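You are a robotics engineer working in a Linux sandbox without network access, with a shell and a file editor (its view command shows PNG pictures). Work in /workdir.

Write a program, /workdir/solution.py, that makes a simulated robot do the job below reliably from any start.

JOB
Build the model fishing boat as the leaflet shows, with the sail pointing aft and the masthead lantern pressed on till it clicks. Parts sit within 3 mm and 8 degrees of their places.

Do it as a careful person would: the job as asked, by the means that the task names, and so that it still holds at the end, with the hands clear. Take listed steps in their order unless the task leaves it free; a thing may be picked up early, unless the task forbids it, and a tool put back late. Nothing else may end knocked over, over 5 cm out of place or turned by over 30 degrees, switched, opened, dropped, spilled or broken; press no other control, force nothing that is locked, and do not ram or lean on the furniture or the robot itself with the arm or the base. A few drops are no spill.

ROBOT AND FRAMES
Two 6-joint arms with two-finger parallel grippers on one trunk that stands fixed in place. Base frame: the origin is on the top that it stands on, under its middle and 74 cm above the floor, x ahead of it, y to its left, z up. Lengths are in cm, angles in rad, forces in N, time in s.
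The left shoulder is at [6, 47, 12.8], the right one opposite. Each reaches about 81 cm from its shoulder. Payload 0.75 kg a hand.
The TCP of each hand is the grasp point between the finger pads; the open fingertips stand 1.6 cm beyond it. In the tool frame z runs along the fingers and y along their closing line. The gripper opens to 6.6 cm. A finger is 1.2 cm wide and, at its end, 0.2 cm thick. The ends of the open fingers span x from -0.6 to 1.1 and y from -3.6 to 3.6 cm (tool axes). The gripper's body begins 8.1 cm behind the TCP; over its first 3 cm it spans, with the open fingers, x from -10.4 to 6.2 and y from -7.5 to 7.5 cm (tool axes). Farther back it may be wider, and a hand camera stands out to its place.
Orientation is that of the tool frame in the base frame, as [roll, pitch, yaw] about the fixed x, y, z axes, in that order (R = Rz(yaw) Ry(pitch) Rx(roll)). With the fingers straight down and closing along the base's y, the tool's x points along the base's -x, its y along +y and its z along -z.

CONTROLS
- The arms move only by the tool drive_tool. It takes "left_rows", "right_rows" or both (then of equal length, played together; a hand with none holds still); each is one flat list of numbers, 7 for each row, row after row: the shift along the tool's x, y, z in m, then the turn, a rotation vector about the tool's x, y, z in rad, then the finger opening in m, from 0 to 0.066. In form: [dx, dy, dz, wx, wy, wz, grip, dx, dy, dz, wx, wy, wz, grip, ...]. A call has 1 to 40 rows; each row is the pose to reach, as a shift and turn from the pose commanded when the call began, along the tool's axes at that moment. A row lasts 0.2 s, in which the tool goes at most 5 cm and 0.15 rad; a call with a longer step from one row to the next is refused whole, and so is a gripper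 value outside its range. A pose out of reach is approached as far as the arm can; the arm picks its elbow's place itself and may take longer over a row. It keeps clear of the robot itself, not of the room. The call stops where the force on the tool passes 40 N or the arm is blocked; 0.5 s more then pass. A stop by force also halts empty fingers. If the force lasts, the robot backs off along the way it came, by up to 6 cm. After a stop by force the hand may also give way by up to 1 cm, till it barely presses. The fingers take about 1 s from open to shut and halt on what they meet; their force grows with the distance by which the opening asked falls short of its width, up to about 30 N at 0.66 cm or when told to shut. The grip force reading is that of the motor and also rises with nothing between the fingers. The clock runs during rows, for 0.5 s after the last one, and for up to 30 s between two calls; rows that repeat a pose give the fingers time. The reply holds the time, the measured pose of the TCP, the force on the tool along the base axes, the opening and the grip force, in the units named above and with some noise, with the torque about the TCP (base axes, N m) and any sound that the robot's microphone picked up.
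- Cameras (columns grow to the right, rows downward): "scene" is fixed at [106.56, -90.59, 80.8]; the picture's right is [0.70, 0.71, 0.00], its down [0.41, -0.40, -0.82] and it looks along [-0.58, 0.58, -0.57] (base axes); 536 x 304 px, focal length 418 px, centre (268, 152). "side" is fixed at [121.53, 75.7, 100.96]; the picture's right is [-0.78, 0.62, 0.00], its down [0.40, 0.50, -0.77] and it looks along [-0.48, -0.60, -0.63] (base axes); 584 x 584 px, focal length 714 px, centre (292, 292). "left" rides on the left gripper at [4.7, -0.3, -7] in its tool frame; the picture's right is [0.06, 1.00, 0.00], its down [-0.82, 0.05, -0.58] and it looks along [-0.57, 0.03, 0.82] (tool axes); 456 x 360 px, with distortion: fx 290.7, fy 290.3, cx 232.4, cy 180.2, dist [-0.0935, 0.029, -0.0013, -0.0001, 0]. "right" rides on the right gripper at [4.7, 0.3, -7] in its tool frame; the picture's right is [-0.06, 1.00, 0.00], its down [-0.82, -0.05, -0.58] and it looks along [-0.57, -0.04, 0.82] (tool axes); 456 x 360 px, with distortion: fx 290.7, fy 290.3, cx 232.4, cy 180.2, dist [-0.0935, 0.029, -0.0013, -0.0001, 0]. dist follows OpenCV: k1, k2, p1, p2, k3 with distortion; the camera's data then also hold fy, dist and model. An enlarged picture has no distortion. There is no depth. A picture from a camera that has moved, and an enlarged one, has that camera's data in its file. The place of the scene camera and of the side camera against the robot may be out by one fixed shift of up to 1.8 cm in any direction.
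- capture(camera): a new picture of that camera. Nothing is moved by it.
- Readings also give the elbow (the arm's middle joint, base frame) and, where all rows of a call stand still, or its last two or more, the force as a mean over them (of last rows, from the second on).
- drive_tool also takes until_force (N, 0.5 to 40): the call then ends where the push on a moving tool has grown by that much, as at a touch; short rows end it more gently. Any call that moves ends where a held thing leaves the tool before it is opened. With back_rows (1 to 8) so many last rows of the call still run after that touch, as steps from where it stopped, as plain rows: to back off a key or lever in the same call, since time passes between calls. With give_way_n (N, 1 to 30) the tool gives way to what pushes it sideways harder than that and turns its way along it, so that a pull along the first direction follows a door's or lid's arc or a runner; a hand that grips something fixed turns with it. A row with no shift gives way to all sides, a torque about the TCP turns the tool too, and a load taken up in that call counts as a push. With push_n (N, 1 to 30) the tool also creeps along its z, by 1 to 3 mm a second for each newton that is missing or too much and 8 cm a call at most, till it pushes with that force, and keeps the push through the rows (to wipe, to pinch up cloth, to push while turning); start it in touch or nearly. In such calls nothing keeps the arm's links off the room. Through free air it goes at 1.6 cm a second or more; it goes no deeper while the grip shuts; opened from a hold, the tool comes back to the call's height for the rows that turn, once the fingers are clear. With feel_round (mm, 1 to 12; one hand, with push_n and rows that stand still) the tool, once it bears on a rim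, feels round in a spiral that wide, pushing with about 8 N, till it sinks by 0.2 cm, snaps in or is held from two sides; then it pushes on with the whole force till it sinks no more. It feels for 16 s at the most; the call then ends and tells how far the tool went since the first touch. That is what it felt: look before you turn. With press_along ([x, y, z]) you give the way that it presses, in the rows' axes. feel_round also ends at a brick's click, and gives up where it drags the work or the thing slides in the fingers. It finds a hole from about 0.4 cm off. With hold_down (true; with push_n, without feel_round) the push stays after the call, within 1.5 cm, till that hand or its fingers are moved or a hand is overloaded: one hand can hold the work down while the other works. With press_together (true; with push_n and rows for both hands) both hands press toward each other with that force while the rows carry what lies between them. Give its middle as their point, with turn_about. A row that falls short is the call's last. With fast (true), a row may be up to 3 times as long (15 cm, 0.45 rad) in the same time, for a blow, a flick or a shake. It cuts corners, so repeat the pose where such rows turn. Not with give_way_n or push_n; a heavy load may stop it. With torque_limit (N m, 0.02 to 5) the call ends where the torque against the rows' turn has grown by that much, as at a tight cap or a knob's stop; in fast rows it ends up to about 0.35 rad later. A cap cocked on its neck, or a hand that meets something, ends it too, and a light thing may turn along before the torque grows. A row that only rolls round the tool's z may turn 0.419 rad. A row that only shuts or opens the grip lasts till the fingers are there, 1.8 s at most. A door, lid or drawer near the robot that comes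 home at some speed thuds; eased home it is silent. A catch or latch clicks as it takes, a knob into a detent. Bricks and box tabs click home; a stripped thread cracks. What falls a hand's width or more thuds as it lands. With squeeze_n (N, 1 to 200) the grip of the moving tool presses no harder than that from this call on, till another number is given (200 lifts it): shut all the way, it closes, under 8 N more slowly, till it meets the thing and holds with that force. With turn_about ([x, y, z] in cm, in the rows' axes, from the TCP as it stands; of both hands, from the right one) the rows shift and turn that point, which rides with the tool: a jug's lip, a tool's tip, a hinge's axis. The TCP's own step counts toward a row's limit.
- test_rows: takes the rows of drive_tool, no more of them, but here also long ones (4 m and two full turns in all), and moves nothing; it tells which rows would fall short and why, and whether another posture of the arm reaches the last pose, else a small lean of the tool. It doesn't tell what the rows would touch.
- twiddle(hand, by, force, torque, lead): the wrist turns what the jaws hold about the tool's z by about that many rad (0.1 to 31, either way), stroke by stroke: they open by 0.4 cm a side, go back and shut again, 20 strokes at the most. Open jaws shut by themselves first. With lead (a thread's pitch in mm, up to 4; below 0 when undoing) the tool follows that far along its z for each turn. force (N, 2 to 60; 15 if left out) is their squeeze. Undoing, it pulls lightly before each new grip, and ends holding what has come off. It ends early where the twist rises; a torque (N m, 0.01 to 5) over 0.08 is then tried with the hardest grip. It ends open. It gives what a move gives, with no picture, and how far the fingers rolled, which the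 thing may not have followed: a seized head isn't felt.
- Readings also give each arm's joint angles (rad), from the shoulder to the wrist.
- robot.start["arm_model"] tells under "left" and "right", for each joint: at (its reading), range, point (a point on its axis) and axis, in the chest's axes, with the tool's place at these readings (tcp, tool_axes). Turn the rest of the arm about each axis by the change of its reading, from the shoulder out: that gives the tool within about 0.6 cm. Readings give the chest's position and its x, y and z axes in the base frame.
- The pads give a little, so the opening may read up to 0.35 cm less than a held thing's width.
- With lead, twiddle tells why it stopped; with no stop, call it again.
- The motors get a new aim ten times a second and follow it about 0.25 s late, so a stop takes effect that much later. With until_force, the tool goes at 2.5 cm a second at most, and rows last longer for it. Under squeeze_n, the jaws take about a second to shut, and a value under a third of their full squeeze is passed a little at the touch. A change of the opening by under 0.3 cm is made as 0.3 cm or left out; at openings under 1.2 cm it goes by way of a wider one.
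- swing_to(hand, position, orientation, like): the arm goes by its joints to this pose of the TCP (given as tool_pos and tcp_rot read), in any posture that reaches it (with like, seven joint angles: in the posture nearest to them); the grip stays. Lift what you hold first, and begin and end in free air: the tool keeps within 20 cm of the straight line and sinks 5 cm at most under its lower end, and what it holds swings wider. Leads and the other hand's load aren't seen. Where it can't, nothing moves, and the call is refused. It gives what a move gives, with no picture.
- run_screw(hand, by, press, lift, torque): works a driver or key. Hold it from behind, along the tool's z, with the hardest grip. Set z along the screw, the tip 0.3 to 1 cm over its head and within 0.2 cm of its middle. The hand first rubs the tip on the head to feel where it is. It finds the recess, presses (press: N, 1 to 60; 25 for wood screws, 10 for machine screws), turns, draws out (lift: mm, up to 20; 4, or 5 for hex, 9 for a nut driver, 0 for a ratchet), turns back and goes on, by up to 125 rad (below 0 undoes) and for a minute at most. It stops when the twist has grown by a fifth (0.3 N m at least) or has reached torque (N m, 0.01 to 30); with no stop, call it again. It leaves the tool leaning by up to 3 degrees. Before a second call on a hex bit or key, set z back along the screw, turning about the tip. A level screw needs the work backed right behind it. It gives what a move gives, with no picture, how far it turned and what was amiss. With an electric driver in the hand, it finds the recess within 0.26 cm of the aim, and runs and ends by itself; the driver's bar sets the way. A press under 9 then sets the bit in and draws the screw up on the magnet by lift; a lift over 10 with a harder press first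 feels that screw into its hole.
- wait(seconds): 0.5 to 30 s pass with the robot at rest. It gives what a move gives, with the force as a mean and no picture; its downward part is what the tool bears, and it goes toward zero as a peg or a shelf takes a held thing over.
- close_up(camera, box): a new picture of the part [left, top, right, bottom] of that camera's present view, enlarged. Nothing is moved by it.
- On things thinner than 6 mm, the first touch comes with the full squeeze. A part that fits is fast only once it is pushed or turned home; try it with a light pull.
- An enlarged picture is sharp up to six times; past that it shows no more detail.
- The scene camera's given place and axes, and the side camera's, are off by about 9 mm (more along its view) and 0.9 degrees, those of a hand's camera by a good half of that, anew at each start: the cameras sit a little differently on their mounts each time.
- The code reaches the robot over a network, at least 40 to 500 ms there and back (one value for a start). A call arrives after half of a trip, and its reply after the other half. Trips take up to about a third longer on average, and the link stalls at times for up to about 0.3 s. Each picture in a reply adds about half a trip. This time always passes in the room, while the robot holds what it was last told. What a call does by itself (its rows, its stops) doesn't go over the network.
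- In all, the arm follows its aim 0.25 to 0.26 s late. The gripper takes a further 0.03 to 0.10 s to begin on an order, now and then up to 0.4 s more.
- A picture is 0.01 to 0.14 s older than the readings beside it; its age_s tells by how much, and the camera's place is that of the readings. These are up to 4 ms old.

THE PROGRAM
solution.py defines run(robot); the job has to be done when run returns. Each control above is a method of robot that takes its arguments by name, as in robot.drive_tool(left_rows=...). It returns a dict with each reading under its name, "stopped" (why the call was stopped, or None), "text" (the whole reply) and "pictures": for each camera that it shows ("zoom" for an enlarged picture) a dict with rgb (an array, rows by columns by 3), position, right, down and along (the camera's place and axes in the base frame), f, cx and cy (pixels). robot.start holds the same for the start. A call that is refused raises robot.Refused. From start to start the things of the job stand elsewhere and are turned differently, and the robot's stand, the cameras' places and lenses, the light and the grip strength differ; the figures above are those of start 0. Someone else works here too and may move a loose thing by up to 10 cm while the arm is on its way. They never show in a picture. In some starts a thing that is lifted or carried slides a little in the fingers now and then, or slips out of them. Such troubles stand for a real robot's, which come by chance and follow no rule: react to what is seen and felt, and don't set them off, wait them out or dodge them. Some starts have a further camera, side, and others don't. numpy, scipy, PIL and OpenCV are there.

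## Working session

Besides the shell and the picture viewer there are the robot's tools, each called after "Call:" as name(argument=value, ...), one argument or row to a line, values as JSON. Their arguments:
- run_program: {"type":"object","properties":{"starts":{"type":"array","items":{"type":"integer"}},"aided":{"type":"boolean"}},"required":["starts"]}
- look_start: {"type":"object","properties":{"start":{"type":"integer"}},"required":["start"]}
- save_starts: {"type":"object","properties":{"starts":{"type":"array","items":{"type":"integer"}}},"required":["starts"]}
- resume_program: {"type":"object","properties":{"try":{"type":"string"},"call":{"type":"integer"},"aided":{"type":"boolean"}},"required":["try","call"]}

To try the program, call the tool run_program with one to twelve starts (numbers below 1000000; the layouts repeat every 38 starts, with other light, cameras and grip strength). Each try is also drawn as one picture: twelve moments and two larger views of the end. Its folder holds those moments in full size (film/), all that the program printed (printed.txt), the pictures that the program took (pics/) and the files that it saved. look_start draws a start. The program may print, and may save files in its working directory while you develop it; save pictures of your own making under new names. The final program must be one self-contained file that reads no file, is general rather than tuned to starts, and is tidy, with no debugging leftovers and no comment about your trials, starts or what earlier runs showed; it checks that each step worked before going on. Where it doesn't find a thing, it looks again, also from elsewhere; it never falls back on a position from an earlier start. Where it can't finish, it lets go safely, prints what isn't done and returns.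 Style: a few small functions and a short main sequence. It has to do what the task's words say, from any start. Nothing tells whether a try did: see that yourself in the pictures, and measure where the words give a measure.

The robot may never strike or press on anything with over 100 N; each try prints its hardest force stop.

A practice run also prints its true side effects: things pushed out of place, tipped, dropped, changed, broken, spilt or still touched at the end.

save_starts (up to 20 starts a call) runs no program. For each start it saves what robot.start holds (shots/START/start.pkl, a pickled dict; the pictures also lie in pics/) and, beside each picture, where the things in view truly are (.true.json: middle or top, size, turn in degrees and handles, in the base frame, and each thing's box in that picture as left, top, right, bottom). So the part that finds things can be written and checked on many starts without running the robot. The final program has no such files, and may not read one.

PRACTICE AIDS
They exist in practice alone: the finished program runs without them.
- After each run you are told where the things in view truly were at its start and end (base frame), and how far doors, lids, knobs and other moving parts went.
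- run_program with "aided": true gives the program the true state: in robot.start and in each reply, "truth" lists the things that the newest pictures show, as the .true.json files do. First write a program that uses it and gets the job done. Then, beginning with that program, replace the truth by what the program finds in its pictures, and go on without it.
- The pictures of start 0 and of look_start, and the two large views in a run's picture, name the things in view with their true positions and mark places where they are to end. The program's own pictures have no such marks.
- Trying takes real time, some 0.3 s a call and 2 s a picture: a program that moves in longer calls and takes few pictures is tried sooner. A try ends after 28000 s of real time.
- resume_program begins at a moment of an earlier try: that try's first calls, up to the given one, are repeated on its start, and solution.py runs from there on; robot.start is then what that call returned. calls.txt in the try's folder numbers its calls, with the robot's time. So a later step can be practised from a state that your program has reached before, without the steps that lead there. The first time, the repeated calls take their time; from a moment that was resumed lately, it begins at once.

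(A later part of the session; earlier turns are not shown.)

```bash
cd /workdir && cat src/a_head.py src/b_shape.py src/c_models.py
```

```text
"""Builds the model fishing boat.

Every part is found by fitting a solid model of it to the edges in camera pictures. The same fit,
over several cameras at once, measures a held part against its seat while the arm lines it up.
Lengths are in cm; poses are 4 x 4 matrices in the base frame unless stated otherwise.
"""
import functools
import itertools

import cv2
import numpy as np
from scipy.ndimage import minimum_filter
from scipy.optimize import least_squares
from scipy.spatial.transform import Rotation

inv, norm = np.linalg.inv, np.linalg.norm


# ---------------------------------------------------------------- poses

def pose(shift=(0, 0, 0), turn=(0, 0, 0)):
    T = np.eye(4)
    T[:3, :3] = cv2.Rodrigues(np.array(turn, float))[0]
    T[:3, 3] = shift
    return T


def at(x=0.0, y=0.0, z=0.0, yaw=0.0):
    return pose((x, y, z), (0, 0, np.radians(yaw)))


def turn_of(T):
    return Rotation.from_matrix(T[:3, :3]).as_rotvec()


def difference(A, B):
    """The shift and turn that take pose B to pose A."""
    return np.r_[A[:3, 3] - B[:3, 3], turn_of(A @ inv(B))]


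def yaw_of(T):
    return np.degrees(np.arctan2(T[1, 0], T[0, 0]))


def tilt_of(T):
    return np.degrees(np.arccos(np.clip(T[2, 2], -1, 1)))


def apply(T, points):
    return np.asarray(points, float) @ T[:3, :3].T + T[:3, 3]


def carried(poses, points):
    """The points as each of several poses places them."""
    return points @ poses[:, :3, :3].swapaxes(1, 2) + poses[:, None, :3, 3]


def unit(v):
    return v / (norm(v, axis=-1, keepdims=True) + 1e-12)


# ---------------------------------------------------------------- solid models

SIDES = 24
NOTHING = (1e3, -1, -1, -1, 0, 0, 0)


def loft(lower, upper, colour, outlined=True):
    """A convex solid between two rings of corners that run anticlockwise."""
    return [(np.array(lower, float), np.array(upper, float), colour, outlined)]


def ring(outline, z):
    return [(x, y, z) for x, y in outline]


def block(length, width, z0, z1, colour, x=0.0, y=0.0, outlined=True):
    corners = [(x + i * length / 2, y + j * width / 2) for i, j in ((1, 1), (-1, 1), (-1, -1), (1, -1))]
    return loft(ring(corners, z0), ring(corners, z1), colour, outlined)


def lathe(profile, colour, x=0.0, y=0.0):
    """A turned solid from its (radius, height) profile."""
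    angles = np.arange(SIDES) * 2 * np.pi / SIDES
    rings = [ring(zip(x + r * np.cos(angles), y + r * np.sin(angles)), z) for r, z in profile]
    return [solid for pair in zip(rings, rings[1:]) for solid in loft(*pair, colour)]


def rod(radius, z0, z1, colour, x=0.0, y=0.0, bevel=0.0):
    top = [(radius, z1 - bevel), (radius - bevel, z1)] if bevel else [(radius, z1)]
    return lathe([(radius, z0)] + top, colour, x, y)


def moved(solids, T):
    return [(apply(T, lower), apply(T, upper), *rest) for lower, upper, *rest in solids]


class Shape:
    """Convex solids and thin dark lines, prepared for ray casting and for tracing their edges."""

    def __init__(self, solids, lines=()):
        self.recipe = solids
        self.planes = np.tile([0.0, 0, 0, 1], (len(solids), max(len(solid[0]) for solid in solids) + 2, 1))
        self.colours = np.array([solid[2] for solid in solids], float)
        self.solids = corners = [np.vstack(solid[:2]) for solid in solids]
        self.corners = np.vstack(corners)
        self.middle = (self.corners.min(0) + self.corners.max(0)) / 2
        self.top = self.corners[:, 2].max()
        self.radius = norm(self.corners - self.middle, axis=1).max()
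        self.centres = np.array([c.mean(0) for c in corners])
        self.radii = np.array([norm(c - c.mean(0), axis=1).max() for c in corners])
        edges = [(a, b, (0, 0, 1), (0, 0, 1), (1, 1, 0)) for a, b in lines]
        for k, (lower, upper, _, outlined) in enumerate(solids):
            next_lower, next_upper = np.roll(lower, -1, 0), np.roll(upper, -1, 0)
            sides = unit(np.cross(next_upper - lower, upper - next_lower))
            caps = -unit(np.cross(lower, next_lower).sum(0)), unit(np.cross(upper, next_upper).sum(0))
            normals = np.vstack([sides, *caps])
            self.planes[k, :len(normals)] = np.c_[normals, (corners[k] @ normals.T).max(0)]
            for i in range(len(sides) if outlined else 0):
                for a, b, other in ((lower[i], next_lower[i], caps[0]), (upper[i], next_upper[i], caps[1]),
                                    (lower[i], upper[i], sides[i - 1])):
                    edges.append((a, b, sides[i], other, (sides[i] @ other < 0.8, 0, 0)))
        self.starts, self.ends, self.faces_a, self.faces_b, flags = np.array(edges, float).reshape(-1, 5, 3).swapaxes(0, 1)
        self.sharp, self.is_line = flags[:, 0] > 0, flags[:, 1] > 0

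    def samples(self):
        """Points spread along the edges."""
        points = np.linspace(self.starts, self.ends, 12).reshape(-1, 3)
        return points[np.unique(np.round(points / 0.8), axis=0, return_index=True)[1]]

    def cast(self, origin, rays):
        """Distance, colour and surface normal where each ray first meets the shape."""
        towards = self.centres - origin
        ray, solid = np.nonzero((towards ** 2).sum(1) - (rays @ towards.T) ** 2 < self.radii ** 2)
        planes = self.planes[solid]
        slope = (planes[:, :, :3] @ rays[ray][:, :, None])[:, :, 0] + 1e-12
        reach = (self.planes[:, :, 3] - self.planes[:, :, :3] @ origin)[solid] / slope
        entries = np.where(slope < 0, reach, -np.inf)
        entry = entries.max(1)
        hits = np.flatnonzero((entry > 0) & (entry < np.where(slope > 0, reach, np.inf).min(1)))
        hits = hits[np.argsort(-entry[hits])]
        found = np.tile(NOTHING, (len(rays), 1))
        found[ray[hits]] = np.c_[entry[hits], self.colours[solid[hits]], planes[hits, entries[hits].argmax(1), :3]]
        return found

    def distance(self, points, within):
        """How far each point is from the shape, counted up to within."""
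        point, solid = np.nonzero(norm(points[:, None] - self.centres, axis=2) < self.radii + within)
        planes = self.planes[solid]
        found = np.full(len(points), float(within))
        np.minimum.at(found, point, ((planes[:, :, :3] @ points[point][:, :, None])[:, :, 0] - planes[:, :, 3]).max(1))
        return found


class Body:
    """Anything with a pose, on its own or riding on a parent: a part, a hand, a camera."""

    def __init__(self, name, shape=None, local=None, parent=None):
        self.name, self.shape, self.local, self.parent = name, shape, local, parent

    @property
    def pose(self):
        return self.parent.pose @ self.local if self.parent else self.local

    @property
    def place(self):
        return self.pose[:3, 3]

    @property
    def middle(self):
        return apply(self.pose, self.shape.middle)

    def chain(self):
        return [self] + (self.parent.chain() if self.parent else [])

    def ride_on(self, parent):
        self.local, self.parent = inv(parent.pose) @ self.pose if parent else self.pose, parent


# ---------------------------------------------------------------- the kit

WOOD, DECK, TABLE, BROWN = (140, 100, 65), (150, 118, 78), (130, 102, 78), (45, 30, 20)
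WHITE, CREAM, BRASS, DARK = (168, 162, 156), (160, 143, 100), (90, 60, 8), (22, 21, 21)
RED, GREEN, YELLOW, BLUE = (124, 22, 8), (10, 92, 35), (135, 95, 4), (35, 60, 92)
ORANGE, RUST, TEAL = (165, 70, 25), (100, 40, 13), (55, 88, 85)
DECK_Z, TRAY_Z = 6.2, 0.5


def on_wall(solids, yaw, distance):
    """Stands solids that were drawn flat on the upright wall that faces -y, turned by yaw."""
    return moved(solids, at(yaw=yaw) @ at(y=-distance) @ pose(turn=(np.pi / 2, 0, 0)))


def hull_shape():
    side = [(-15.5, 2.58), (-14.82, 3.59), (-13.09, 4.48), (-10.15, 5.09), (-4.04, 5.5), (2.98, 5.4),
            (7.46, 4.71), (10.83, 3.58), (13.42, 2.08), (15.5, 0.22)]
    rail, z = np.array([(x, -y) for x, y in side] + side[::-1]), DECK_Z
    keel, waterline = ring(rail * (0.75, 0.3), 1.5), ring(rail * (0.9, 0.8), z - 3)
    solids = (block(24.83, 8.33, 0, 1.2, DARK) + loft(keel, waterline, BROWN, False)
              + loft(waterline, ring(rail, z - 0.1), TEAL, False) + loft(ring(rail, z - 0.1), ring(rail, z), DECK, False)
              + block(1.62, 1.62, z, z + 1.75, BRASS, -13.4) + block(1, 1, z, z + 1.754, DARK, -13.4)
              + rod(0.945, z, z + 1.73, BRASS, 7.4) + rod(0.6, z, z + 1.734, DARK, 7.4))
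    for x, radius, height in ((-9.9, 0.39, 1.6), (-5.8, 0.295, 6.05), (-3.2, 0.295, 6.05), (11.49, 0.28, 1.05)):
        solids += rod(radius, z, z + height, WOOD, x, bevel=0.1)
    for k in (-1, 1):
        solids += block(0.37, 4.44, z, z + 0.75, BROWN, 2.4 + k * 1.54) + block(3.45, 0.37, z, z + 0.75, BROWN, 2.4, k * 2.035)
    for a, b in zip(rail, np.roll(rail, 1, 0)):
        heading = np.degrees(np.arctan2(*(b - a)[::-1]))
        solids += moved(rod(0.195, 0, norm(b - a), WHITE), at(*a, z, heading) @ pose(turn=(0, np.pi / 2, 0)))
    seams = [(-15.2, 15), (-15.2, 13.7), (-15.2, 12.2), (-14.4, 10.3), (-12, 7)]
    return Shape(solids, [[(x, 1.1 * k, z + 0.005) for x in seams[abs(k)]] for k in range(-4, 5)])


def tray_shape():
    centres = np.repeat([(8.9, 11.9), (-8.9, 11.9), (-8.9, -11.9), (8.9, -11.9)], 4, axis=0)
    angles = (np.arange(4)[:, None] + np.linspace(0, 1, 4)).ravel() * np.pi / 2
    outer, inner = (centres + r * np.c_[np.cos(angles), np.sin(angles)] for r in (1.09, 0.69))
    solids = loft(ring(outer, 0), ring(outer, TRAY_Z - 0.01), TEAL, False)
    for i in range(len(outer)):
        piece = [outer[i - 1], outer[i], inner[i], inner[i - 1]]
        solids += loft(ring(piece, TRAY_Z), ring(piece, 1.05), TEAL)
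    return Shape(solids)


def leaflet_shape():
    sheet = [[(21 * i, y + j, z) for i, j in ((1, 0.3), (-1, 0.3), (-1, 0), (1, 0))] for y, z in ((-9.55, 0.2), (4.07, 26.35))]
    foot = [(20.5, 9.6, 0), (-20.5, 9.6, 0), (-20.5, -9, 0), (20.5, -9, 0)]
    return Shape(loft(*sheet, WHITE) + loft(foot, np.array(sheet[1]) * (0.97, 1, 0.97), WHITE, False))


def cabin_solids():
    solids = block(6.01, 5.01, 0, 2.35, WHITE)
    for k in (-1, 1):
        solids += rod(0.32, -0.004, 2.354, DARK, 1.3 * k)
        solids += on_wall(sum((rod(0.46, 0, 0.015, DARK, x, 1.145) for x in (-1.8, 0, 1.8)), []), 90 + 90 * k, 2.505)
    return solids


def wheelhouse_solids():
    solids = block(4.61, 4.0, 0, 2.76, CREAM)
    for k in (-1, 1):
        solids += rod(0.32, -0.004, 2.764, DARK, 1.3 * k)
        solids += on_wall(sum((block(0.99, 1.08, 0, 0.03, DARK, x, 1.825) for x in (-1.3, 0, 1.3)), []), 90 + 90 * k, 2.0)
        solids += on_wall(sum((block(1.38, 1.08, 0, 0.03, DARK, x, 1.825) for x in (-0.9, 0.9)), []), 90 * k, 2.305)
    return solids


def roof_solids():
    return (block(6.6, 5.39, 0, 1.14, RED) + rod(0.5, 1.14, 2.28, WOOD, -1.5, bevel=0.1)
            + rod(0.25, 1.14, 2.1, WOOD, 2.1, 1.7, 0.1) + rod(0.25, 1.14, 2.1, WOOD, 2.1, -1.7, 0.1))


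def side_lantern_solids(colour):
    return rod(0.705, 0, 0.265, BRASS) + lathe([(0.685, 0.265), (0.685, 1.475), (0.39, 1.8)], colour)


def lifebuoy_solids():
    return lathe([(1.3, 0), (1.5, 0.19), (1.5, 0.81), (1.3, 1.0)], ORANGE) + rod(0.62, -0.004, 1.004, ORANGE)


def funnel_solids():
    return rod(1.2, 0, 5.16, YELLOW) + rod(1.212, 3.99, 5.05, DARK) + rod(0.94, 5, 5.164, DARK)


def sail_solids():
    cloth = [(-0.4, 3.25), (-0.4, 9.44), (-3.0, 8.0), (-5.19, 3.65)]
    return (block(1, 1, 0, 1.8, WOOD) + rod(0.605, 1.8, 11.15, WOOD, bevel=0.12)
            + on_wall(loft(ring(cloth, -0.18), ring(cloth, 0.18), RUST), 0, 0))


def hatch_solids():
    return (block(2.55, 3.55, 0, 0.73, BROWN) + block(3.56, 4.54, 0.73, 1.76, BLUE)
            + block(0.4, 4.6, 1.76, 1.86, BLUE, -1) + block(0.4, 4.6, 1.76, 1.86, BLUE, 1))


def capstan_solids():
    return lathe([(1.195, 0), (1.195, 1.32), (0.9, 1.6), (0.9, 1.9), (1.195, 2.18), (1.1, 2.6)], DARK)


def foremast_solids():
    return rod(0.605, 0, 8.1, WOOD, bevel=0.05) + rod(0.35, 8.1, 11.95, WOOD, bevel=0.15)


def barrel_solids():
    return rod(1.31, 0, 1.33, WHITE) + rod(1.32, 0.5, 0.86, BLUE) + rod(0.37, -0.004, 1.334, DARK)


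def masthead_solids():
    return lathe([(0.805, 0), (0.805, 1.45), (0.33, 2.05)], BRASS) + rod(0.815, 0.46, 1.29, CREAM)


class Part(Body):
    """A part of the boat.

    It belongs at seat on the body named carrier and slides down by travel to get there. It looks
    the same after a turn by period degrees (0: round). The fingertips take it at one of heights,
    across widths (along its y, then along its x)."""

    def __init__(self, name, solids, carrier, seat, travel, period, heights, widths):
        super().__init__(name, Shape(solids))
        self.carrier, self.seat, self.travel, self.period = carrier, at(*seat), travel, period
        self.heights, self.widths = heights, widths
        self.alike = [at(yaw=yaw) for yaw in range(0, 360, period or 12)]
        self.clicks = name == "masthead lantern"


def kit():
    """The parts in the leaflet's order. The hull's x points to the bow and its y to port."""
    return [
        Part("cabin", cabin_solids(), "hull", (-4.5, 0, DECK_Z), 6.1, 180, (1.1,), (5.0, 6.0)),
        Part("wheelhouse", wheelhouse_solids(), "hull", (-4.5, 0, 8.6), 3.7, 180, (1.3,), (4.0, 4.6)),
        Part("roof", roof_solids(), "hull", (-4.5, 0, 11.4), 0.9, 360, (0.6,), (5.4,)),
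        Part("red lantern", side_lantern_solids(RED), "roof", (2.1, 1.7, 1.2), 0.9, 0, (0.9,), (1.4,)),
        Part("green lantern", side_lantern_solids(GREEN), "roof", (2.1, -1.7, 1.2), 0.9, 0, (0.9,), (1.4,)),
        Part("lifebuoy", lifebuoy_solids(), "roof", (-1.5, 0, 1.2), 1.1, 0, (0.5,), (3.0,)),
        Part("funnel", funnel_solids(), "hull", (-9.9, 0, DECK_Z), 1.6, 0, (3.2, 4.2), (2.4,)),
        Part("sail", sail_solids(), "hull", (-13.4, 0, DECK_Z), 1.8, 360, (10.1,), (1.2,)),
        Part("hatch cover", hatch_solids(), "hull", (2.4, 0, 6.3), 0.7, 180, (1.25,), (4.6, 3.6)),
        Part("capstan", capstan_solids(), "hull", (11.5, 0, DECK_Z), 1.1, 0, (0.9,), (2.4,)),
        Part("foremast", foremast_solids(), "hull", (7.4, 0, DECK_Z), 1.8, 0, (6.8,), (1.2,)),
        Part("barrel", barrel_solids(), "foremast", (0, 0, 8.05), 3.95, 0, (0.65,), (2.6,)),
        Part("masthead lantern", masthead_solids(), "foremast", (0, 0, 11.15), 0.85, 0, (0.7,), (1.6,)),
    ]


def hand_shape(opening):
    """The gripper in the tool frame. Only the ends of the fingers are exact enough to be traced."""
    solids = block(4.4, 15, -12, -7.6, DARK, outlined=False) + block(5.6, 4.8, -14.5, -9, DARK, -7.6, outlined=False)
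    solids += block(6, 6, -22, -12, DARK, outlined=False)
    for k in (1, -1):
        root, middle, tip = ([(x, k * (opening / 2 + y), z) for x, y in ((x1, y1), (x0, y1), (x0, y0), (x1, y0))][::k]
                             for x0, x1, y0, y1, z in ((-2.9, 2.9, 0.85, 2.7, -6.8), (-2.02, 1.82, 0.52, 2.44, -3.5),
                                                       (-0.135, 0.846, 0.0, 0.14, 1.59)))
        solids += loft(root, middle, DARK, False) + loft(middle, tip, DARK)
    return Shape(solids)
```

```bash
cd /workdir && cat src/d_fit.py
```

```text
# ---------------------------------------------------------------- fitting models to pictures

def camera_pose(picture):
    T = pose(picture["position"])
    T[:3, :3] = Rotation.from_matrix(np.array([picture[k] for k in ("right", "down", "along")]).T).as_matrix()
    return T


def tone(rgb):
    """Log brightness, scaled down, and two log hue ratios: differences of these hardly depend on the light."""
    return np.log(np.asarray(rgb, np.float32) + 20) @ np.float32([[0.2, 0.7, 0.4], [0.2, -0.7, 0.4], [0.2, 0, -0.8]])


class View:
    """A picture and the camera that took it."""

    def __init__(self, picture, camera):
        self.camera = camera
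        self.rgb = picture["rgb"].astype(np.float32)
        self.size = np.array(self.rgb.shape[1::-1])
        self.focal = np.array([picture["f"], picture.get("fy", picture["f"])])
        self.centre = np.array([picture["cx"], picture["cy"]]) - 0.5
        self.lens = np.array(picture.get("dist", np.zeros(5)))

    def project(self, points):
        p = apply(inv(self.camera.pose), points)
        x, y = p[..., 0] / np.maximum(p[..., 2], 0.3), p[..., 1] / np.maximum(p[..., 2], 0.3)
        k1, k2, p1, p2, k3 = self.lens
        r2 = np.minimum(x * x + y * y, 1.5)
        radial = 1 + r2 * (k1 + r2 * (k2 + r2 * k3))
        bent = (x * radial + 2 * p1 * x * y + p2 * (r2 + 2 * x * x), y * radial + p1 * (r2 + 2 * y * y) + 2 * p2 * x * y)
        return np.stack(bent, -1) * self.focal + self.centre

    def scale(self, points):
        """Pixels to the centimetre at these points."""
        return self.focal[0] / norm(points - self.camera.place, axis=-1)

    def shows(self, pixels, border=3):
        return ((pixels > border) & (pixels < self.size - 1 - border)).all(-1)

    def may_show(self, body):
        x, y, z = apply(inv(self.camera.pose), body.middle)
        low, high = -1.1 * self.centre / self.focal, 1.1 * (self.size - self.centre) / self.focal
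        low, high = np.minimum(low, low / 1.1), np.maximum(high, high / 1.1)
        return bool(((low * z - (x, y)) / np.hypot(1, low) < body.shape.radius).all()
                    and (((x, y) - high * z) / np.hypot(1, high) < body.shape.radius).all())

    def colours(self, pixels):
        return cv2.remap(self.rgb, pixels.astype(np.float32), None, cv2.INTER_LINEAR, borderMode=cv2.BORDER_REPLICATE)

    def coarse(self, shrink):
        """The picture made smaller, and its edges as vectors of twice their normal's angle."""
        small = cv2.resize(self.rgb, None, fx=1 / shrink, fy=1 / shrink, interpolation=cv2.INTER_AREA)
        smooth = cv2.GaussianBlur(small, (0, 0), 0.7)
        gx, gy = [cv2.Sobel(smooth, -1, *order) / 8 for order in ((1, 0), (0, 1))]
        energy = (gx * gx + gy * gy).sum(2) + (0.04 * (smooth.mean(2) + 40)) ** 2
        return small, np.dstack([(gx * gx - gy * gy).sum(2) / energy, 2 * (gx * gy).sum(2) / energy])


def doubled(normals):
    a, b = normals.T
    return np.float32([a * a - b * b, 2 * a * b]).T


def cast(bodies, origin, targets):
    """Distance, colour and normal of what is seen from origin in the direction of each target."""
    rays = unit(targets - origin)
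    seen = np.tile(NOTHING, (len(rays), 1))
    for body in bodies:
        T, towards = body.pose, body.middle - origin
        near = np.flatnonzero(towards @ towards - (rays @ towards) ** 2 < body.shape.radius ** 2)
        if len(near):
            hits = body.shape.cast(apply(inv(T), origin), rays[near] @ T[:3, :3])
            nearer = hits[:, 0] < seen[near, 0]
            seen[near[nearer]] = hits[nearer]
    return seen


class Outline:
    """Points along the edges of one body that a view should show, given all bodies around."""

    def __init__(self, view, body, bodies, count):
        self.view, self.body = view, body
        shape, T, eye = body.shape, body.pose, view.camera.place
        to_eye = apply(inv(T), eye) - shape.starts
        front_a, front_b = (to_eye * shape.faces_a).sum(1) > 0, (to_eye * shape.faces_b).sum(1) > 0
        edges = np.flatnonzero((front_a != front_b) | (front_a & shape.sharp))
        spans = shape.ends - shape.starts
        pixels = view.project(apply(T, shape.starts[edges, None] + np.linspace(0, 1, 9)[:, None] * spans[edges, None]))
        lengths = norm(np.diff(np.clip(pixels, 0, view.size), axis=1), axis=2)
        lengths *= view.shows(pixels[:, 1:]) | view.shows(pixels[:, :-1])
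        marks = np.arange(0.5, lengths.sum(), max(3.0, lengths.sum() / count))
        place = np.interp(marks, np.r_[0, np.cumsum(lengths + 1e-9)], np.arange(lengths.size + 1) / 8)
        edge = edges[place.astype(int)]
        points, along = shape.starts[edge] + place[:, None] % 1 * spans[edge], unit(spans[edge])
        world = apply(T, points)
        across = unit(np.cross(world - eye, along @ T[:3, :3].T)) / view.scale(world)[:, None]
        on, plus, minus = np.split(cast(bodies, eye, np.vstack([world, world + 0.3 * across, world - 0.3 * across])), 3)
        contrast = norm(plus[:, 1:4] - minus[:, 1:4], axis=1) > 1
        step = abs(plus[:, 0] - minus[:, 0]) > 0.3 + 4 * norm(across, axis=1)
        crease = (plus[:, 4:] * minus[:, 4:]).sum(1) < 0.4
        keep = ((on[:, 0] > norm(world - eye, axis=1) - 0.05) & (contrast | step | crease | shape.is_line[edge])
                & view.shows(view.project(world)))
        self.points, self.along, self.is_line = points[keep], along[keep], shape.is_line[edge[keep]]
        change = tone(plus[keep, 1:4]) - tone(minus[keep, 1:4])
        known = (plus[keep, 1] >= 0) & (minus[keep, 1] >= 0) & (norm(change, axis=1) > 0.25)
        self.polarity = unit(change) * known[:, None]
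        self.scale = view.scale(world[keep])
        self.support = np.zeros(len(self.points))

    def pixels(self):
        """Where the points fall in the picture, and the edge normals there."""
        pixels, further = self.view.project(apply(self.body.pose, [self.points, self.points + 0.01 * self.along]))
        return pixels, unit(further - pixels)[:, ::-1] * (-1, 1)

    def motion(self, movers):
        """Pixel motion of each point for a small shift and turn of each mover, in its parent's axes."""
        C, world = self.view.camera.pose, apply(self.body.pose, self.points)
        p = apply(inv(C), world)
        gain = (C[:3, :2].T - (p[:, :2] / p[:, 2:])[:, :, None] * C[:3, 2]) * (self.view.focal[0] / p[:, 2])[:, None, None]
        result = np.zeros((len(p), 2, len(movers), 6))
        for k, mover in enumerate(movers):
            sign = (mover in self.body.chain()) - (mover in self.view.camera.chain())
            if sign:
                axes = sign * (mover.parent.pose[:3, :3] if mover.parent else np.eye(3))
                result[:, :, k, :3] = gain @ axes
                result[:, :, k, 3:] = np.cross((world - mover.place)[:, None], gain) @ axes
        return result.reshape(len(p), 2, 6 * len(movers))

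    def match(self, spread):
        """Offset along each normal to the likeliest picture edge within some spreads, and the normals."""
        pixels, normals = self.pixels()
        reach = np.ceil(min(3 * spread.max(), 60)) + 3
        offsets = np.arange(-reach, reach + 0.1, 0.5)
        line = pixels[:, None] + offsets[:, None] * normals[:, None]
        profile = sum(self.view.colours(line + k * normals[:, None, ::-1] * (1, -1)) for k in (-1, 0, 1)) / 3
        grey = cv2.transform(profile, np.full((1, 3), 1 / 3))
        strength = np.where(self.is_line[:, None], 6 * smoothed(smoothed(grey, 1.5, True), 1.5, True),
                            length(smoothed(profile, 1.5, True))) / (smoothed(grey, 4) + 40)
        change = smoothed(tone(profile), 2.5, True)
        agreement = np.clip(0.3 + 1.5 * (change @ self.polarity[:, :, None])[:, :, 0] / (length(change) + 1e-9), 0, 1)
        agreement[~self.polarity.any(1)] = 1
        left, mid, right = strength[:, :-2], strength[:, 1:-1], strength[:, 2:]
        where = offsets[1:-1] + 0.25 * np.clip((right - left) / np.maximum(2 * mid - left - right, 1e-9), -1, 1)
        clear = np.clip((mid - 0.006) / 0.03, 0, 1) * ((mid > left) & (mid >= right)) * agreement[:, 1:-1]
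        odds = clear * np.sqrt(np.maximum(mid, 0) / (mid * clear).max(1, keepdims=True).clip(1e-6))
        odds = odds * np.exp(-0.5 * (where / spread[:, None]) ** 2)
        best = np.arange(len(pixels)), odds.argmax(1)
        self.support = odds[best] / (odds.sum(1) + 0.15)
        return where[best], normals


def smoothed(rows, sigma, slope=False):
    """Each row, or its slope, after Gaussian smoothing."""
    x = np.arange(-int(3.5 * sigma), int(3.5 * sigma) + 1)
    kernel = cv2.getGaussianKernel(len(x), sigma).T * (x / sigma ** 2 if slope else 1)
    return cv2.filter2D(rows, -1, kernel, borderType=cv2.BORDER_REPLICATE)


def length(image):
    return np.sqrt(cv2.transform(image * image, np.ones((1, 3))))


def trace(views, shown, bodies):
    """The outlines of the shown bodies in each view."""
    outlines = []
    for view in views:
        around = [body for body in bodies if view.may_show(body)]
        outlines += [Outline(view, body, around, 1200 if body.name == "hull" else 300) for body in shown if body in around]
    return [outline for outline in outlines if len(outline.points)]


def nudge(movers, steps):
    for mover, step in zip(movers, steps.reshape(-1, 6)):
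        T = pose(turn=step[3:]) @ mover.local
        T[:3, 3] = mover.local[:3, 3] + step[:3]
        mover.local = T


def stiffness(slack):
    return 1 / np.maximum(np.concatenate(list(slack.values())), 1e-5) ** 2


class Fit:
    """Moves bodies until the outlines of the shown ones lie on the pictures' edges.

    slack maps each body that may move to how far it may be out (three shifts, three turns, in its
    parent's axes). spread is how far (cm) the outlines may be off to begin with."""

    def __init__(self, views, shown, bodies, slack, spread, priors=None):
        priors = priors or [body.local for body in slack]
        for spreads in np.split(np.geomspace(spread, 0.02, 12), 2):
            self.outlines = trace(views, shown, bodies)
            for spread in spreads:
                normal = np.diag(stiffness(slack))
                pull = normal @ np.concatenate([difference(prior, body.local) for body, prior in zip(slack, priors)])
                for outline in self.outlines:
                    blur = np.hypot(0.8, spread * outline.scale)
                    offset, normals = outline.match(blur)
                    rows = (normals[:, None] @ outline.motion(slack))[:, 0]
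                    weighted = rows.T * 0.3 * outline.support / blur ** 2
                    normal += weighted @ rows
                    pull += weighted @ offset
                nudge(slack, np.linalg.solve(normal, pull))
        covariance = inv(normal)
        self.covariance = {body: covariance[6 * k:6 * k + 6, 6 * k:6 * k + 6] for k, body in enumerate(slack)}

    def support(self, *bodies):
        """The share of these bodies' outlines (or of all) that lies on edges."""
        shares = [outline.support for outline in self.outlines if not bodies or outline.body in bodies]
        return sum(share.sum() for share in shares) / (sum(map(len, shares)) + 5)

    def refutes(self, body):
        """Whether the body should show well in these views but does not."""
        return sum(len(o.points) for o in self.outlines if o.body is body) > 60 and self.support(body) < 0.5


def search(view, shown, bodies, slack, reach, rolls=(0,)):
    """Moves bodies roughly into place from a guess that is up to reach pixels, and a roll, out in one view."""
    outlines = trace([view], shown, bodies)
    if not outlines:
        return
    shrink = float(np.clip(reach / 16, 1, 6))
    small, edges = view.coarse(shrink)
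    slopes = np.dstack([cv2.Sobel(tone(small), -1, *order) / 8 for order in ((1, 0), (0, 1))])
    r = int(reach / shrink)
    features = np.dstack([slopes / np.sqrt((slopes ** 2).sum(2, keepdims=True) + 0.04 ** 2), edges])
    features = np.pad(features, ((r, r), (r, r), (0, 0)))
    pixels, normals = (np.vstack(part) for part in zip(*(o.pixels() for o in outlines)))
    polarity = np.vstack([o.polarity for o in outlines])
    steps = ~np.concatenate([o.is_line for o in outlines])
    weights = np.float32(np.hstack([normals[:, :1] * polarity, normals[:, 1:] * polarity, doubled(normals) / 2]))
    best, shifts = -np.inf, None
    for roll in rolls:
        rolled = (pixels - pixels.mean(0)) @ at(yaw=roll)[:2, :2].T + pixels.mean(0)
        cells = np.clip((rolled + 0.5) / shrink, 0, np.array(small.shape[1::-1]) - 1).astype(int)
        score = np.zeros((2 * r + 1, 2 * r + 1), np.float32)
        for (x, y), weight in zip(cells[steps], weights[steps]):
            score += features[y:y + 2 * r + 1, x:x + 2 * r + 1] @ weight
        _, peak, _, cell = cv2.minMaxLoc(score)
        if peak > best:
            best, shifts = peak, rolled + (np.array(cell) - r) * shrink - pixels
    rows = np.vstack([o.motion(slack) for o in outlines]).reshape(shifts.size, -1)
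    nudge(slack, np.linalg.solve(np.diag(stiffness(slack)) * len(rows) / 10 + rows.T @ rows, rows.T @ shifts.ravel()))


def likeness(colours, colour):
    return np.exp(-((tone(colours) - tone(colour)) ** 2).sum(-1) / 0.12)


class Scanner:
    """Scores one view for a body standing at each place of a level grid."""

    def __init__(self, view, body, others, centre, reach, step):
        self.view, self.body, self.cells = view, body, 2 * int(reach / step) + 1
        shrink = max(1.0, step * view.scale(centre))
        small, self.edges = view.coarse(shrink)
        self.inside = np.ones(small.shape[:2], np.float32)
        unexplained = self.inside.copy()
        for other in others:
            for corners, colour in zip(other.shape.solids, other.shape.colours):
                if likeness(body.shape.colours, colour).max() > 0.3:
                    outline = cv2.convexHull(np.int32((view.project(apply(other.pose, corners)) + 0.5) / shrink))
                    cv2.fillConvexPoly(unexplained, outline, 0.4)
        self.likeness = {colour: likeness(small, colour) * unexplained for colour in set(map(tuple, body.shape.colours))}
        lens = np.array([[view.focal[0], 0, view.centre[0] + 0.5 - shrink / 2],
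                         [0, view.focal[1], view.centre[1] + 0.5 - shrink / 2], [0, 0, shrink]])
        self.projection = lens @ inv(view.camera.pose)[:3] @ at(-step * (self.cells // 2), -step * (self.cells // 2))
        self.step = step

    def sample(self, image, point):
        """What the image shows of this point of the body, for each place of the grid."""
        warp = np.column_stack([self.projection[:, :2] * self.step, self.projection @ (*point, 1)])
        return cv2.warpPerspective(image, warp, (self.cells, self.cells), flags=cv2.INTER_LINEAR | cv2.WARP_INVERSE_MAP)

    def shares(self):
        """For each place: the shares of matching edges, of matching colours, and of the body in view."""
        view, body = self.view, self.body
        outline = Outline(view, body, [body], 250 if body.name == "hull" else 100)
        corners = view.project(apply(body.pose, body.shape.corners))
        grid = np.dstack(np.meshgrid(*np.linspace(corners.min(0), corners.max(0), 11)[1:-1].T)).reshape(-1, 2)
        rays = unit(np.c_[(grid - view.centre) / view.focal, np.ones(len(grid))] @ view.camera.pose[:3, :3].T)
        hits = cast([body], view.camera.place, view.camera.place + rays)
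        surface = [(view.camera.place + hit[0] * ray, tuple(hit[1:4])) for hit, ray in zip(hits, rays) if hit[1] >= 0]
        steps = ~outline.is_line
        if not steps.any() or not surface:
            return np.zeros((3, self.cells, self.cells))
        edges = zip(apply(body.pose, outline.points[steps]), doubled(outline.pixels()[1][steps]))
        return np.array([sum(cv2.transform(self.sample(self.edges, point), normal[None]) for point, normal in edges) / steps.sum(),
                         sum(self.sample(self.likeness[colour], point) for point, colour in surface) / len(surface),
                         np.mean([self.sample(self.inside, point) for point, _ in surface[::6]], 0)])


def scan(views, body, others, guesses, reach, step):
    """For each guess, the best pose within a level shift of it: a list of (score, pose), best first."""
    scanners = [Scanner(view, body, others, guesses[0][:3, 3], reach, step) for view in views]
    found = []
    for body.local in guesses:
        edges, colours, seen = sum(scanner.shares() for scanner in scanners)
        _, score, _, cell = cv2.minMaxLoc(np.sqrt(edges.clip(0) * colours) / np.maximum(seen + 0.1, 1))
        found.append((score, at(*(np.array(cell) - len(seen) // 2) * step) @ body.local))
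    return sorted(found, key=lambda entry: -entry[0])
```

```bash
cd /workdir && cat src/e_arm.py src/f_bench.py
```

```text
# ---------------------------------------------------------------- the arms

UPPER_ARM, FOREARM, WRIST, LIMB_RADIUS = 30.59, 30.0, 19.97, 3.0
JOINT_RANGE = np.array([(-2.9, -1.5, 0.33, -2.6, 0.12, -2.9), (2.9, 1.37, 2.8, 2.6, 2.1, 2.9)])
JOINT_STIFFNESS = np.array([4300, 26500, 22700, 7800, 3700, 1040])  # N cm / rad
FINGERTIPS = np.array([0.4, 0, 1.59])
OPEN = 6.6


class Trouble(Exception):
    """A step did not go as it should."""


def spin(axis, angles):
    T = np.tile(np.eye(4), np.shape(angles) + (1, 1))
    i, j = {"y": (2, 0), "z": (0, 1)}[axis]
    T[..., i, i] = T[..., j, j] = np.cos(angles)
    T[..., j, i], T[..., i, j] = np.sin(angles), -np.sin(angles)
    return T


def links(joints):
    """Elbow, wrist and tool poses from the shoulder. At all joints zero the arm points straight up."""
    q = np.moveaxis(joints, -1, 0)
    elbow = spin("z", q[0]) @ spin("y", q[1]) @ at(z=UPPER_ARM)
    wrist = elbow @ spin("y", q[2]) @ at(z=FOREARM)
    return elbow, wrist, wrist @ spin("z", q[3]) @ spin("y", q[4]) @ spin("z", q[5]) @ at(z=WRIST)


def joint_angles(tool):
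    """The inverse of links, elbow up. For a pose out of reach the arm is stretched out towards it."""
    x, y, z = np.moveaxis(tool[..., :3, 3] - WRIST * tool[..., :3, 2], -1, 0)
    bend = np.arccos(np.clip((x * x + y * y + z * z - UPPER_ARM ** 2 - FOREARM ** 2) / (2 * UPPER_ARM * FOREARM), -1, 0.985))
    waist = np.arctan2(y, x)
    lean = np.arctan2(np.hypot(x, y), z) - np.arctan2(FOREARM * np.sin(bend), UPPER_ARM + FOREARM * np.cos(bend))
    M = spin("y", -lean - bend) @ spin("z", -waist) @ tool
    return np.stack([waist, lean, bend, np.arctan2(M[..., 1, 2], M[..., 0, 2]), np.arccos(M[..., 2, 2].clip(-1, 1)),
                     np.arctan2(M[..., 2, 1], -M[..., 2, 0])], -1)


def pointing(tips, heading, pitch):
    """The tool pose with its fingertips at tips, pitched from straight down towards heading (degrees)."""
    return at(*tips, heading) @ spin("y", np.radians(180 - pitch)) @ pose(-FINGERTIPS)


class Arm:
    """One arm. It learns how its readings differ from the truth and how far each joint trails its aim."""

    ERRORS = np.array([0.9] * 3 + [0.012] * 3 + [0.015, 0.008, 0.012, 0.05, 0.05, 0.05] + [0.1] * 3 + [0.006] * 3)

    def __init__(self, robot, side):
        self.robot, self.side = robot, side
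        self.shoulder = pose(np.add(robot.start["arm_model"][side]["point"][1], robot.start["chest position"]))
        self.errors, self.sightings, self.remainder = np.zeros(18), [], np.eye(4)
        self.rising, self.trim, self.push, self.clicked = np.ones(6, int), np.zeros((2, 6)), 0.0, False
        self.hand, self.load, self.grip, self.opening = Body(side + " hand"), None, OPEN, None
        self.read(robot.start)
        self.aim = self.joints
        self.camera = Body(side, local=inv(self.reading) @ camera_pose(robot.start["pictures"][side]), parent=self.hand)
        self.pinch = Body("pinch", local=pose(FINGERTIPS), parent=self.hand)
        self.home = pointing(self.shoulder[:3, 3] * (1, 1.12, 1) + (26, 0, 12), 0, 10)

    def read(self, reply):
        self.reply = reply
        self.clicked |= any(sound in str(reply.get("heard")) for sound in ("click", "snap"))
        self.reading = pose(reply[self.side + "_tool_pos"], Rotation.from_euler("xyz", reply[self.side + "_tcp_rot"]).as_rotvec())
        self.joints = joint_angles(inv(self.shoulder) @ self.reading)
        self.hand.local = self.hand_at(self.joints)
        if reply[self.side + "_gripper_width"] != self.opening:
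            self.opening = reply[self.side + "_gripper_width"]
            self.hand.shape = hand_shape(self.opening)

    @property
    def held(self):
        """The pose of the load in the hand."""
        return self.pinch.local @ self.load.local

    def heading(self, place):
        return np.degrees(np.arctan2(*(place - self.shoulder[:3, 3])[1::-1]))

    def model(self, joints, errors):
        return self.shoulder @ pose(errors[:3], errors[3:6]) @ links(joints + errors[6:12])[2] @ pose(errors[12:15], errors[15:])

    def hand_at(self, joints):
        return self.model(joints, self.errors) @ self.remainder

    def joints_for(self, hand):
        base = self.shoulder @ pose(self.errors[:3], self.errors[3:6])
        return joint_angles(inv(base) @ hand @ inv(pose(self.errors[12:15], self.errors[15:]) @ self.remainder)) - self.errors[6:12]

    def limbs(self, joints):
        """Points along the middle of the upper arm, which is cranked backwards, the elbow and the forearm."""
        elbow, wrist, _ = (self.shoulder @ pose(self.errors[:3], self.errors[3:6]) @ link for link in links(joints + self.errors[6:12]))
        upper = np.vstack([np.linspace((-1.8, 0, -21.5), (-5.8, 0, -1.2), 8), (0, 3, 0), (0, -3, 0)])
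        return np.hstack([carried(elbow, upper), carried(wrist, np.linspace((0, 0, -FOREARM), (0, 0, 0), 11))])

    def learn(self, covariance):
        """Takes the hand's present pose, which was just fitted to pictures, as a measurement."""
        weight = np.linalg.cholesky(inv(covariance + np.diag([0.06] * 3 + [0.002] * 3) ** 2)).T
        self.sightings = [s for s in self.sightings if norm(s[0] - self.joints) > 0.05] + [(self.joints, self.hand.pose, weight)]
        joints, seen, weights = map(np.array, zip(*self.sightings))

        def misfit(scaled):
            hands = self.model(joints, scaled * self.ERRORS)
            gaps = np.c_[(hands - seen)[:, :3, 3], Rotation.from_matrix((hands @ inv(seen))[:, :3, :3]).as_rotvec()]
            return np.r_[(weights @ gaps[:, :, None]).ravel(), scaled]

        self.errors = least_squares(misfit, self.errors / self.ERRORS, loss="soft_l1", f_scale=2, ftol=1e-3).x * self.ERRORS
        self.remainder = inv(self.model(self.joints, self.errors)) @ self.hand.pose

    def lags(self, joints):
        """How far each joint's aim has to lie beyond where it is to rest: when falling, and when rising."""
        out = norm(links(joints)[1][:2, 3]) - 50
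        return np.array([(-2, -33 - 0.76 * out, -14, -2, -5, -2), (2, -5 - 0.22 * out, -3, 3, 1, 2)]) / 1000 + self.trim

    def lag(self, joints):
        return self.lags(joints)[self.rising, range(6)]

    def jacobian(self, joints, point):
        """Shift and turn of a point of the hand (rows) for each joint's turn (columns)."""
        *moved, still = self.hand_at(joints + 0.001 * np.eye(7, 6)) @ pose(point)
        return np.array([difference(T, still) for T in moved]).T / 0.001

    def follow(self, path, push=None):
        """Drives through these joint positions, one to a row: in free air, or ending with a downward push (N)."""
        aims, farthest = [], self.joints
        for joints, self.push in zip(path, np.linspace(self.push, push or 0, len(path) + 1)[1:]):
            going = abs(joints - farthest) > 0.0025
            self.rising = np.where(going, joints > farthest, self.rising)
            farthest = np.where(going | ((joints > farthest) == self.rising), joints, farthest)
            aims.append(joints + self.lag(joints) - (self.push and self.push * self.jacobian(joints, FINGERTIPS)[2] / JOINT_STIFFNESS))
        for first in range(0, len(aims), 40):
            self.drive(aims[first:first + 40])
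        if push is None:
            self.trim[self.rising, range(6)] += 0.3 * (np.ptp(path, axis=0) > 0.006) * (path[-1] - self.joints).clip(-0.015, 0.015)

    def drive(self, aims):
        """Sends these aims for the joints. The wrist quivers meanwhile, since the arm ignores very small steps."""
        quiver = np.resize([0, 0.014], len(aims))[::-1, None] * np.eye(6)[5]
        steps = inv(links(self.aim)[2]) @ links(aims + quiver)[2]
        rows = [float(value) for step in steps for value in (*step[:3, 3] / 100, *turn_of(step), self.grip / 100)]
        self.read(self.robot.drive_tool(**{self.side + "_rows": rows}))
        self.aim = aims[-1]
        if self.reply["stopped"]:
            self.aim, self.push = self.joints, 0.0
            raise Trouble(self.reply["stopped"].split(";")[0])

    def shift(self, gap, point, rows=3, push=0):
        """Moves a point of the hand a little, leaving the sticky shoulder alone, and pushes down by so much more (N)."""
        weights, jacobian = 1 / np.array([0.01, 0.01, 0.02, 0.01, 0.01, 0.005]), self.jacobian(self.joints, point)
        effect = weights[:, None] * jacobian
        ease = np.array([0.001, 1e-5, 0.01, 0.01, 0.01, 0.02])
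        step = np.linalg.solve(effect.T @ effect + np.diag(ease ** -2), effect.T @ (weights * gap))
        step -= push * jacobian[2] / JOINT_STIFFNESS
        self.push += push
        self.drive(self.aim + step * np.minimum(np.arange(1, rows + 1) / (rows - 2), 1)[:, None])

    def creep(self, hand, point, tolerance):
        """Edges a point of the hand to where this pose has it, going by the readings."""
        for _ in range(8):
            gap = difference(hand @ pose(point), self.hand.pose @ pose(point))
            note("   creep", gap * UNITS)
            if norm(gap[:2]) < tolerance and abs(gap[2]) < 0.13 and abs(gap[5]) < tolerance / 4:
                return
            self.shift(0.6 * gap.clip(-0.6, 0.6), point)

    def glide(self, waypoints, speed=3.0):
        """Joint positions from here through the waypoints, at most speed cm apart, easing in and out."""
        waypoints = np.array([self.joints, *waypoints])
        changes = abs(np.diff(waypoints, axis=0))
        along = np.r_[0, np.cumsum(np.maximum(norm(changes * (75, 75, 45, 0, 0, 0), axis=1), 28 * changes.sum(1)) + 1e-6)]
        rows = int(np.ceil(along[-1] / speed)) + 3
        pace = np.minimum(np.minimum(np.arange(1, rows + 1) / 2, np.arange(rows, 0, -1) ** 1.5 / 8), 1)
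        return np.array([np.interp(np.cumsum(pace) / pace.sum() * along[-1], along, column) for column in waypoints.T]).T

    def move(self, hand, speed=1.0, push=None):
        """Takes the hand to this pose in a straight line."""
        step = difference(hand, self.hand.pose)
        line = [pose(self.hand.place + k * step[:3], k * step[3:]) @ pose(-self.hand.place) @ self.hand.pose for k in np.linspace(0, 1, 7)[1:]]
        path = self.glide(self.joints_for(np.array(line)), speed)
        self.follow([*path, path[-1]], push)

        self.grip = min(opening, OPEN)
        self.drive([self.aim] * 2)

    def swing_home(self):
        """Goes home in a way that leaves no doubt about the arm's aim."""
        self.read(self.robot.swing_to(hand=self.side, position=self.home[:3, 3].tolist(),
                                      orientation=Rotation.from_matrix(self.home[:3, :3]).as_euler("xyz").tolist()))
        self.aim, self.push = joint_angles(inv(self.shoulder) @ self.home), 0.0


# ---------------------------------------------------------------- what is on the table

HULL_MOVES = 5
CONVINCING = 0.22


def level(shift, turn):
    """Slack of a body that slides on a level top."""
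    return [shift, shift, 0, 0, 0, turn]


def loose(shift, turn):
    return [shift] * 3 + [turn] * 3


class Bench:
    """The robot, its cameras and all that is known about the things in front of it."""

    def __init__(self, robot):
        self.robot = robot
        self.arms = [Arm(robot, side) for side in ("right", "left")]
        self.cameras = [Body(name, local=camera_pose(picture)) for name, picture in robot.start["pictures"].items()
                        if name in ("scene", "side")]
        self.table = Body("table", Shape(block(80, 140, -3, 0, TABLE, 30, outlined=False)), at())
        self.hull, self.leaflet = Body("hull", hull_shape()), Body("leaflet", leaflet_shape())
        self.trays = [Body("tray", tray_shape()) for _ in self.arms]
        self.holders = {"foremast": Body("round holder", Shape(rod(1.505, 0, 1.42, WOOD, bevel=0.08))),
                        "sail": Body("square holder", Shape(block(2.66, 2.66, 0, 1.75, WOOD)))}
        self.parts = {part.name: part for part in kit()}
        self.hull_moves_left = HULL_MOVES

    def things(self, *but):
        """Everything on the table whose place is known."""
        everything = [self.hull, self.leaflet, *self.trays, *self.holders.values(), *self.parts.values()]
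        return [body for body in everything if body.local is not None and body not in but]

    def bodies(self, *but):
        return self.things(*but) + [body for body in (self.table, *(arm.hand for arm in self.arms)) if body not in but]

    def carrier(self, part):
        return self.parts.get(part.carrier, self.hull)

    def seat(self, part):
        return self.carrier(part).pose @ part.seat

    def offset(self, part):
        """The pose of a part as seen from its seat."""
        return inv(self.seat(part)) @ part.pose

    def seated(self, part):
        if part.local is None or self.carrier(part).local is None:
            return False
        gap, period = self.offset(part), part.period or 1
        return norm(gap[:3, 3]) < 0.28 and tilt_of(gap) < 7 and abs((yaw_of(gap) + period / 2) % period - period / 2) < 7

    def awaits_click(self, part):
        return part.clicks and not any(arm.clicked for arm in self.arms)

    def done(self, part):
        return part.parent is self.carrier(part) and self.seated(part) and not self.awaits_click(part)

    def nearest_arms(self, place):
        return sorted(self.arms, key=lambda arm: norm(place - arm.shoulder[:3, 3]))

    def heights(self, places, *but):
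        """The height of whatever is on top at each of these places."""
        above = np.array([40, 0, 900.0])
        return above[2] + cast(self.things(*but) + [self.table], above, places)[:, 0] * unit(places - above)[:, 2]

    def view(self, camera, point=None, radius=None):
        """A new picture, enlarged about a point if one is given; None if the camera cannot see that point."""
        if point is None:
            return View(self.robot.capture(camera=camera.name)["pictures"][camera.name], camera)
        whole = View(self.robot.start["pictures"][camera.name], camera)
        half = max(radius * whole.scale(point), whole.size[1] / 12)
        box = np.clip(whole.project(point) + [[-half], [half]], 0, whole.size)
        if (box[1] - box[0]).min() < 0.7 * half:
            return None
        return View(self.robot.close_up(camera=camera.name, box=box.ravel().tolist())["pictures"]["zoom"], camera)

    def close_ups(self, point, radius):
        return [view for view in (self.view(camera, point, radius) for camera in self.cameras) if view]

    def locate(self, body, views, guesses, reach, step):
        """The likeliest pose of a body within a level shift of one of the guesses, with its score."""
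        others = [other for other in self.things(body) if other not in self.trays and body not in other.chain()]
        return scan(views, body, others, guesses, reach, step)[0] if views else (0.0, None)


def find_furnishings(bench):
    """Finds hull, trays and leaflet, and makes the fixed cameras agree about them."""
    views = [bench.view(camera) for camera in bench.cameras]
    given = [camera.local for camera in bench.cameras]
    hulls = [bench.locate(bench.hull, [view], [at(48, 0, 0, yaw) for yaw in range(0, 360, 8)], 26, 0.8) for view in views]
    score, bench.hull.local = best_of(hulls)
    if score < 0.35:
        raise Trouble("the hull is not to be seen")
    for view in views:
        search(view, [bench.hull], bench.bodies(), {view.camera: loose(1.5, 0.01)}, 9 * view.scale(bench.hull.place))

    def agree(spread):
        slack = {camera: loose(1.5, 0.012) for camera in bench.cameras} | {body: level(3, 0.1) for body in bench.things()}
        return Fit(views, bench.things(), bench.bodies(), slack, spread, given + [body.local for body in bench.things()])

    agree(0.8)
    for body, x, y, yaws in ((bench.trays[0], 50, -32, range(0, 180, 6)), (bench.trays[1], 50, 32, range(0, 180, 6)),
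                             (bench.leaflet, 20, 0, range(50, 135, 4))):
        score, body.local = bench.locate(body, views, [at(x, y, 0, yaw) for yaw in yaws], 22, 1.0)
        note(body.name, round(score, 2))
        if score < 0.25:
            raise Trouble(f"a {body.name} is not to be seen")
    agree(1.0)
    tiles = {body: bench.close_ups(body.place + (0, 0, 3), 16) for body in (*bench.trays, bench.hull)}
    views = sum(tiles.values(), [])
    note("agree", agree(0.3).support())
    return tiles


def find_hull(bench):
    """Finds the hull again, near where it was."""
    hull, before = bench.hull, at(*bench.hull.place[:2], 0, yaw_of(bench.hull.pose))
    views = bench.close_ups(hull.middle, 26)
    hull.local = bench.locate(hull, views, [before @ at(yaw=yaw) for yaw in range(-36, 37, 4)], 14, 0.5)[1]
    support = Fit(views, [hull], bench.bodies(), {hull: level(1, 0.05)}, 0.7).support()
    note("hull found", support, hull.place[:2], yaw_of(hull.pose))
    if support < 0.55:
        hull.local = before
        raise Trouble("the hull is not to be seen")
    if norm(hull.place - before[:3, 3]) > 3:
        bench.hull_moves_left = HULL_MOVES


def rests(part):
    """The ways a part can rest on a level top: upright, lying with its top towards x, upside down."""
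    lying = [pose(turn=(0, np.pi / 2, 0)) @ at(yaw=yaw) for yaw in range(0, part.period or 1, 90)]
    poses = []
    for turn in (at(), *lying, pose(turn=(0, np.pi, 0))):
        corners = apply(turn, part.shape.corners)
        low, size = corners.min(0), np.ptp(corners, axis=0)
        if not poses or size[2] < 2.9 * size.min():
            poses.append(pose(-low - size * (0.5, 0.5, 0)) @ turn)
    return poses


def match(bench, body, views, guess):
    """Fits a body to the views from a guess. Returns the share of its outline that is seen, and its pose."""
    body.local = guess
    return Fit(views, [body], bench.bodies(body) + [body], {body: [0.5, 0.5, 0.05, 0.03, 0.03, 0.2]}, 0.3).support(), body.local


def seek(bench, body, period, views, place, rest):
    """How convincing the best match of a body resting near a place is, and its pose."""
    if not views:
        return 0.0, None
    period = period if abs(rest[2, 2]) > 0.9 else 360
    guesses = [at(*place, yaw) @ rest for yaw in range(0, period or 1, 10)]
    score, guess = bench.locate(body, views, guesses, 14, 0.3 if period else 0.18)
    support, found = match(bench, body, views, guess)
    borne = abs(bench.heights(body.middle[None], body)[0] - place[2]) < 0.25
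    note("   seek", body.name, place, tilt_of(rest), score, support, borne, found[:3, 3])
    return score * support ** 2 * (1 if borne else 0.75) * (1 if tilt_of(rest) < 1 else 0.85), found


def best_of(entries):
    return max(entries, key=lambda entry: entry[0])


def find_parts(bench, tiles):
    """Finds the parts on the trays, large ones first, so that small ones are not taken for pieces of them."""
    for part in sorted(bench.parts.values(), key=lambda part: -part.shape.radius):
        holder = bench.holders.get(part.name)
        body = Body(part.name, Shape(part.shape.recipe + holder.shape.recipe)) if holder else part
        merit, found = best_of(seek(bench, body, part.period, tiles[tray], tray.place + (0, 0, TRAY_Z), at()) for tray in bench.trays)
        part.local = at(*found[:2, 3], TRAY_Z, yaw_of(found)) if merit > 0.8 * CONVINCING else None
        if holder:
            holder.local = part.local
    slack = {camera: loose(0.5, 0.005) for camera in bench.cameras} | {body: resting(bench, body, 0.1) for body in bench.things()}
    Fit(sum(tiles.values(), []), bench.things(), bench.bodies(), slack, 0.15)


def resting(bench, body, shift):
    """Slack of a thing that stands on something. Masts may lean."""
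    lean = 0.02 if body.name in bench.holders else 0.002
    return [shift, shift, 0.005, lean, lean, shift / 5] if body.name in bench.parts else level(shift, shift / 10)
```

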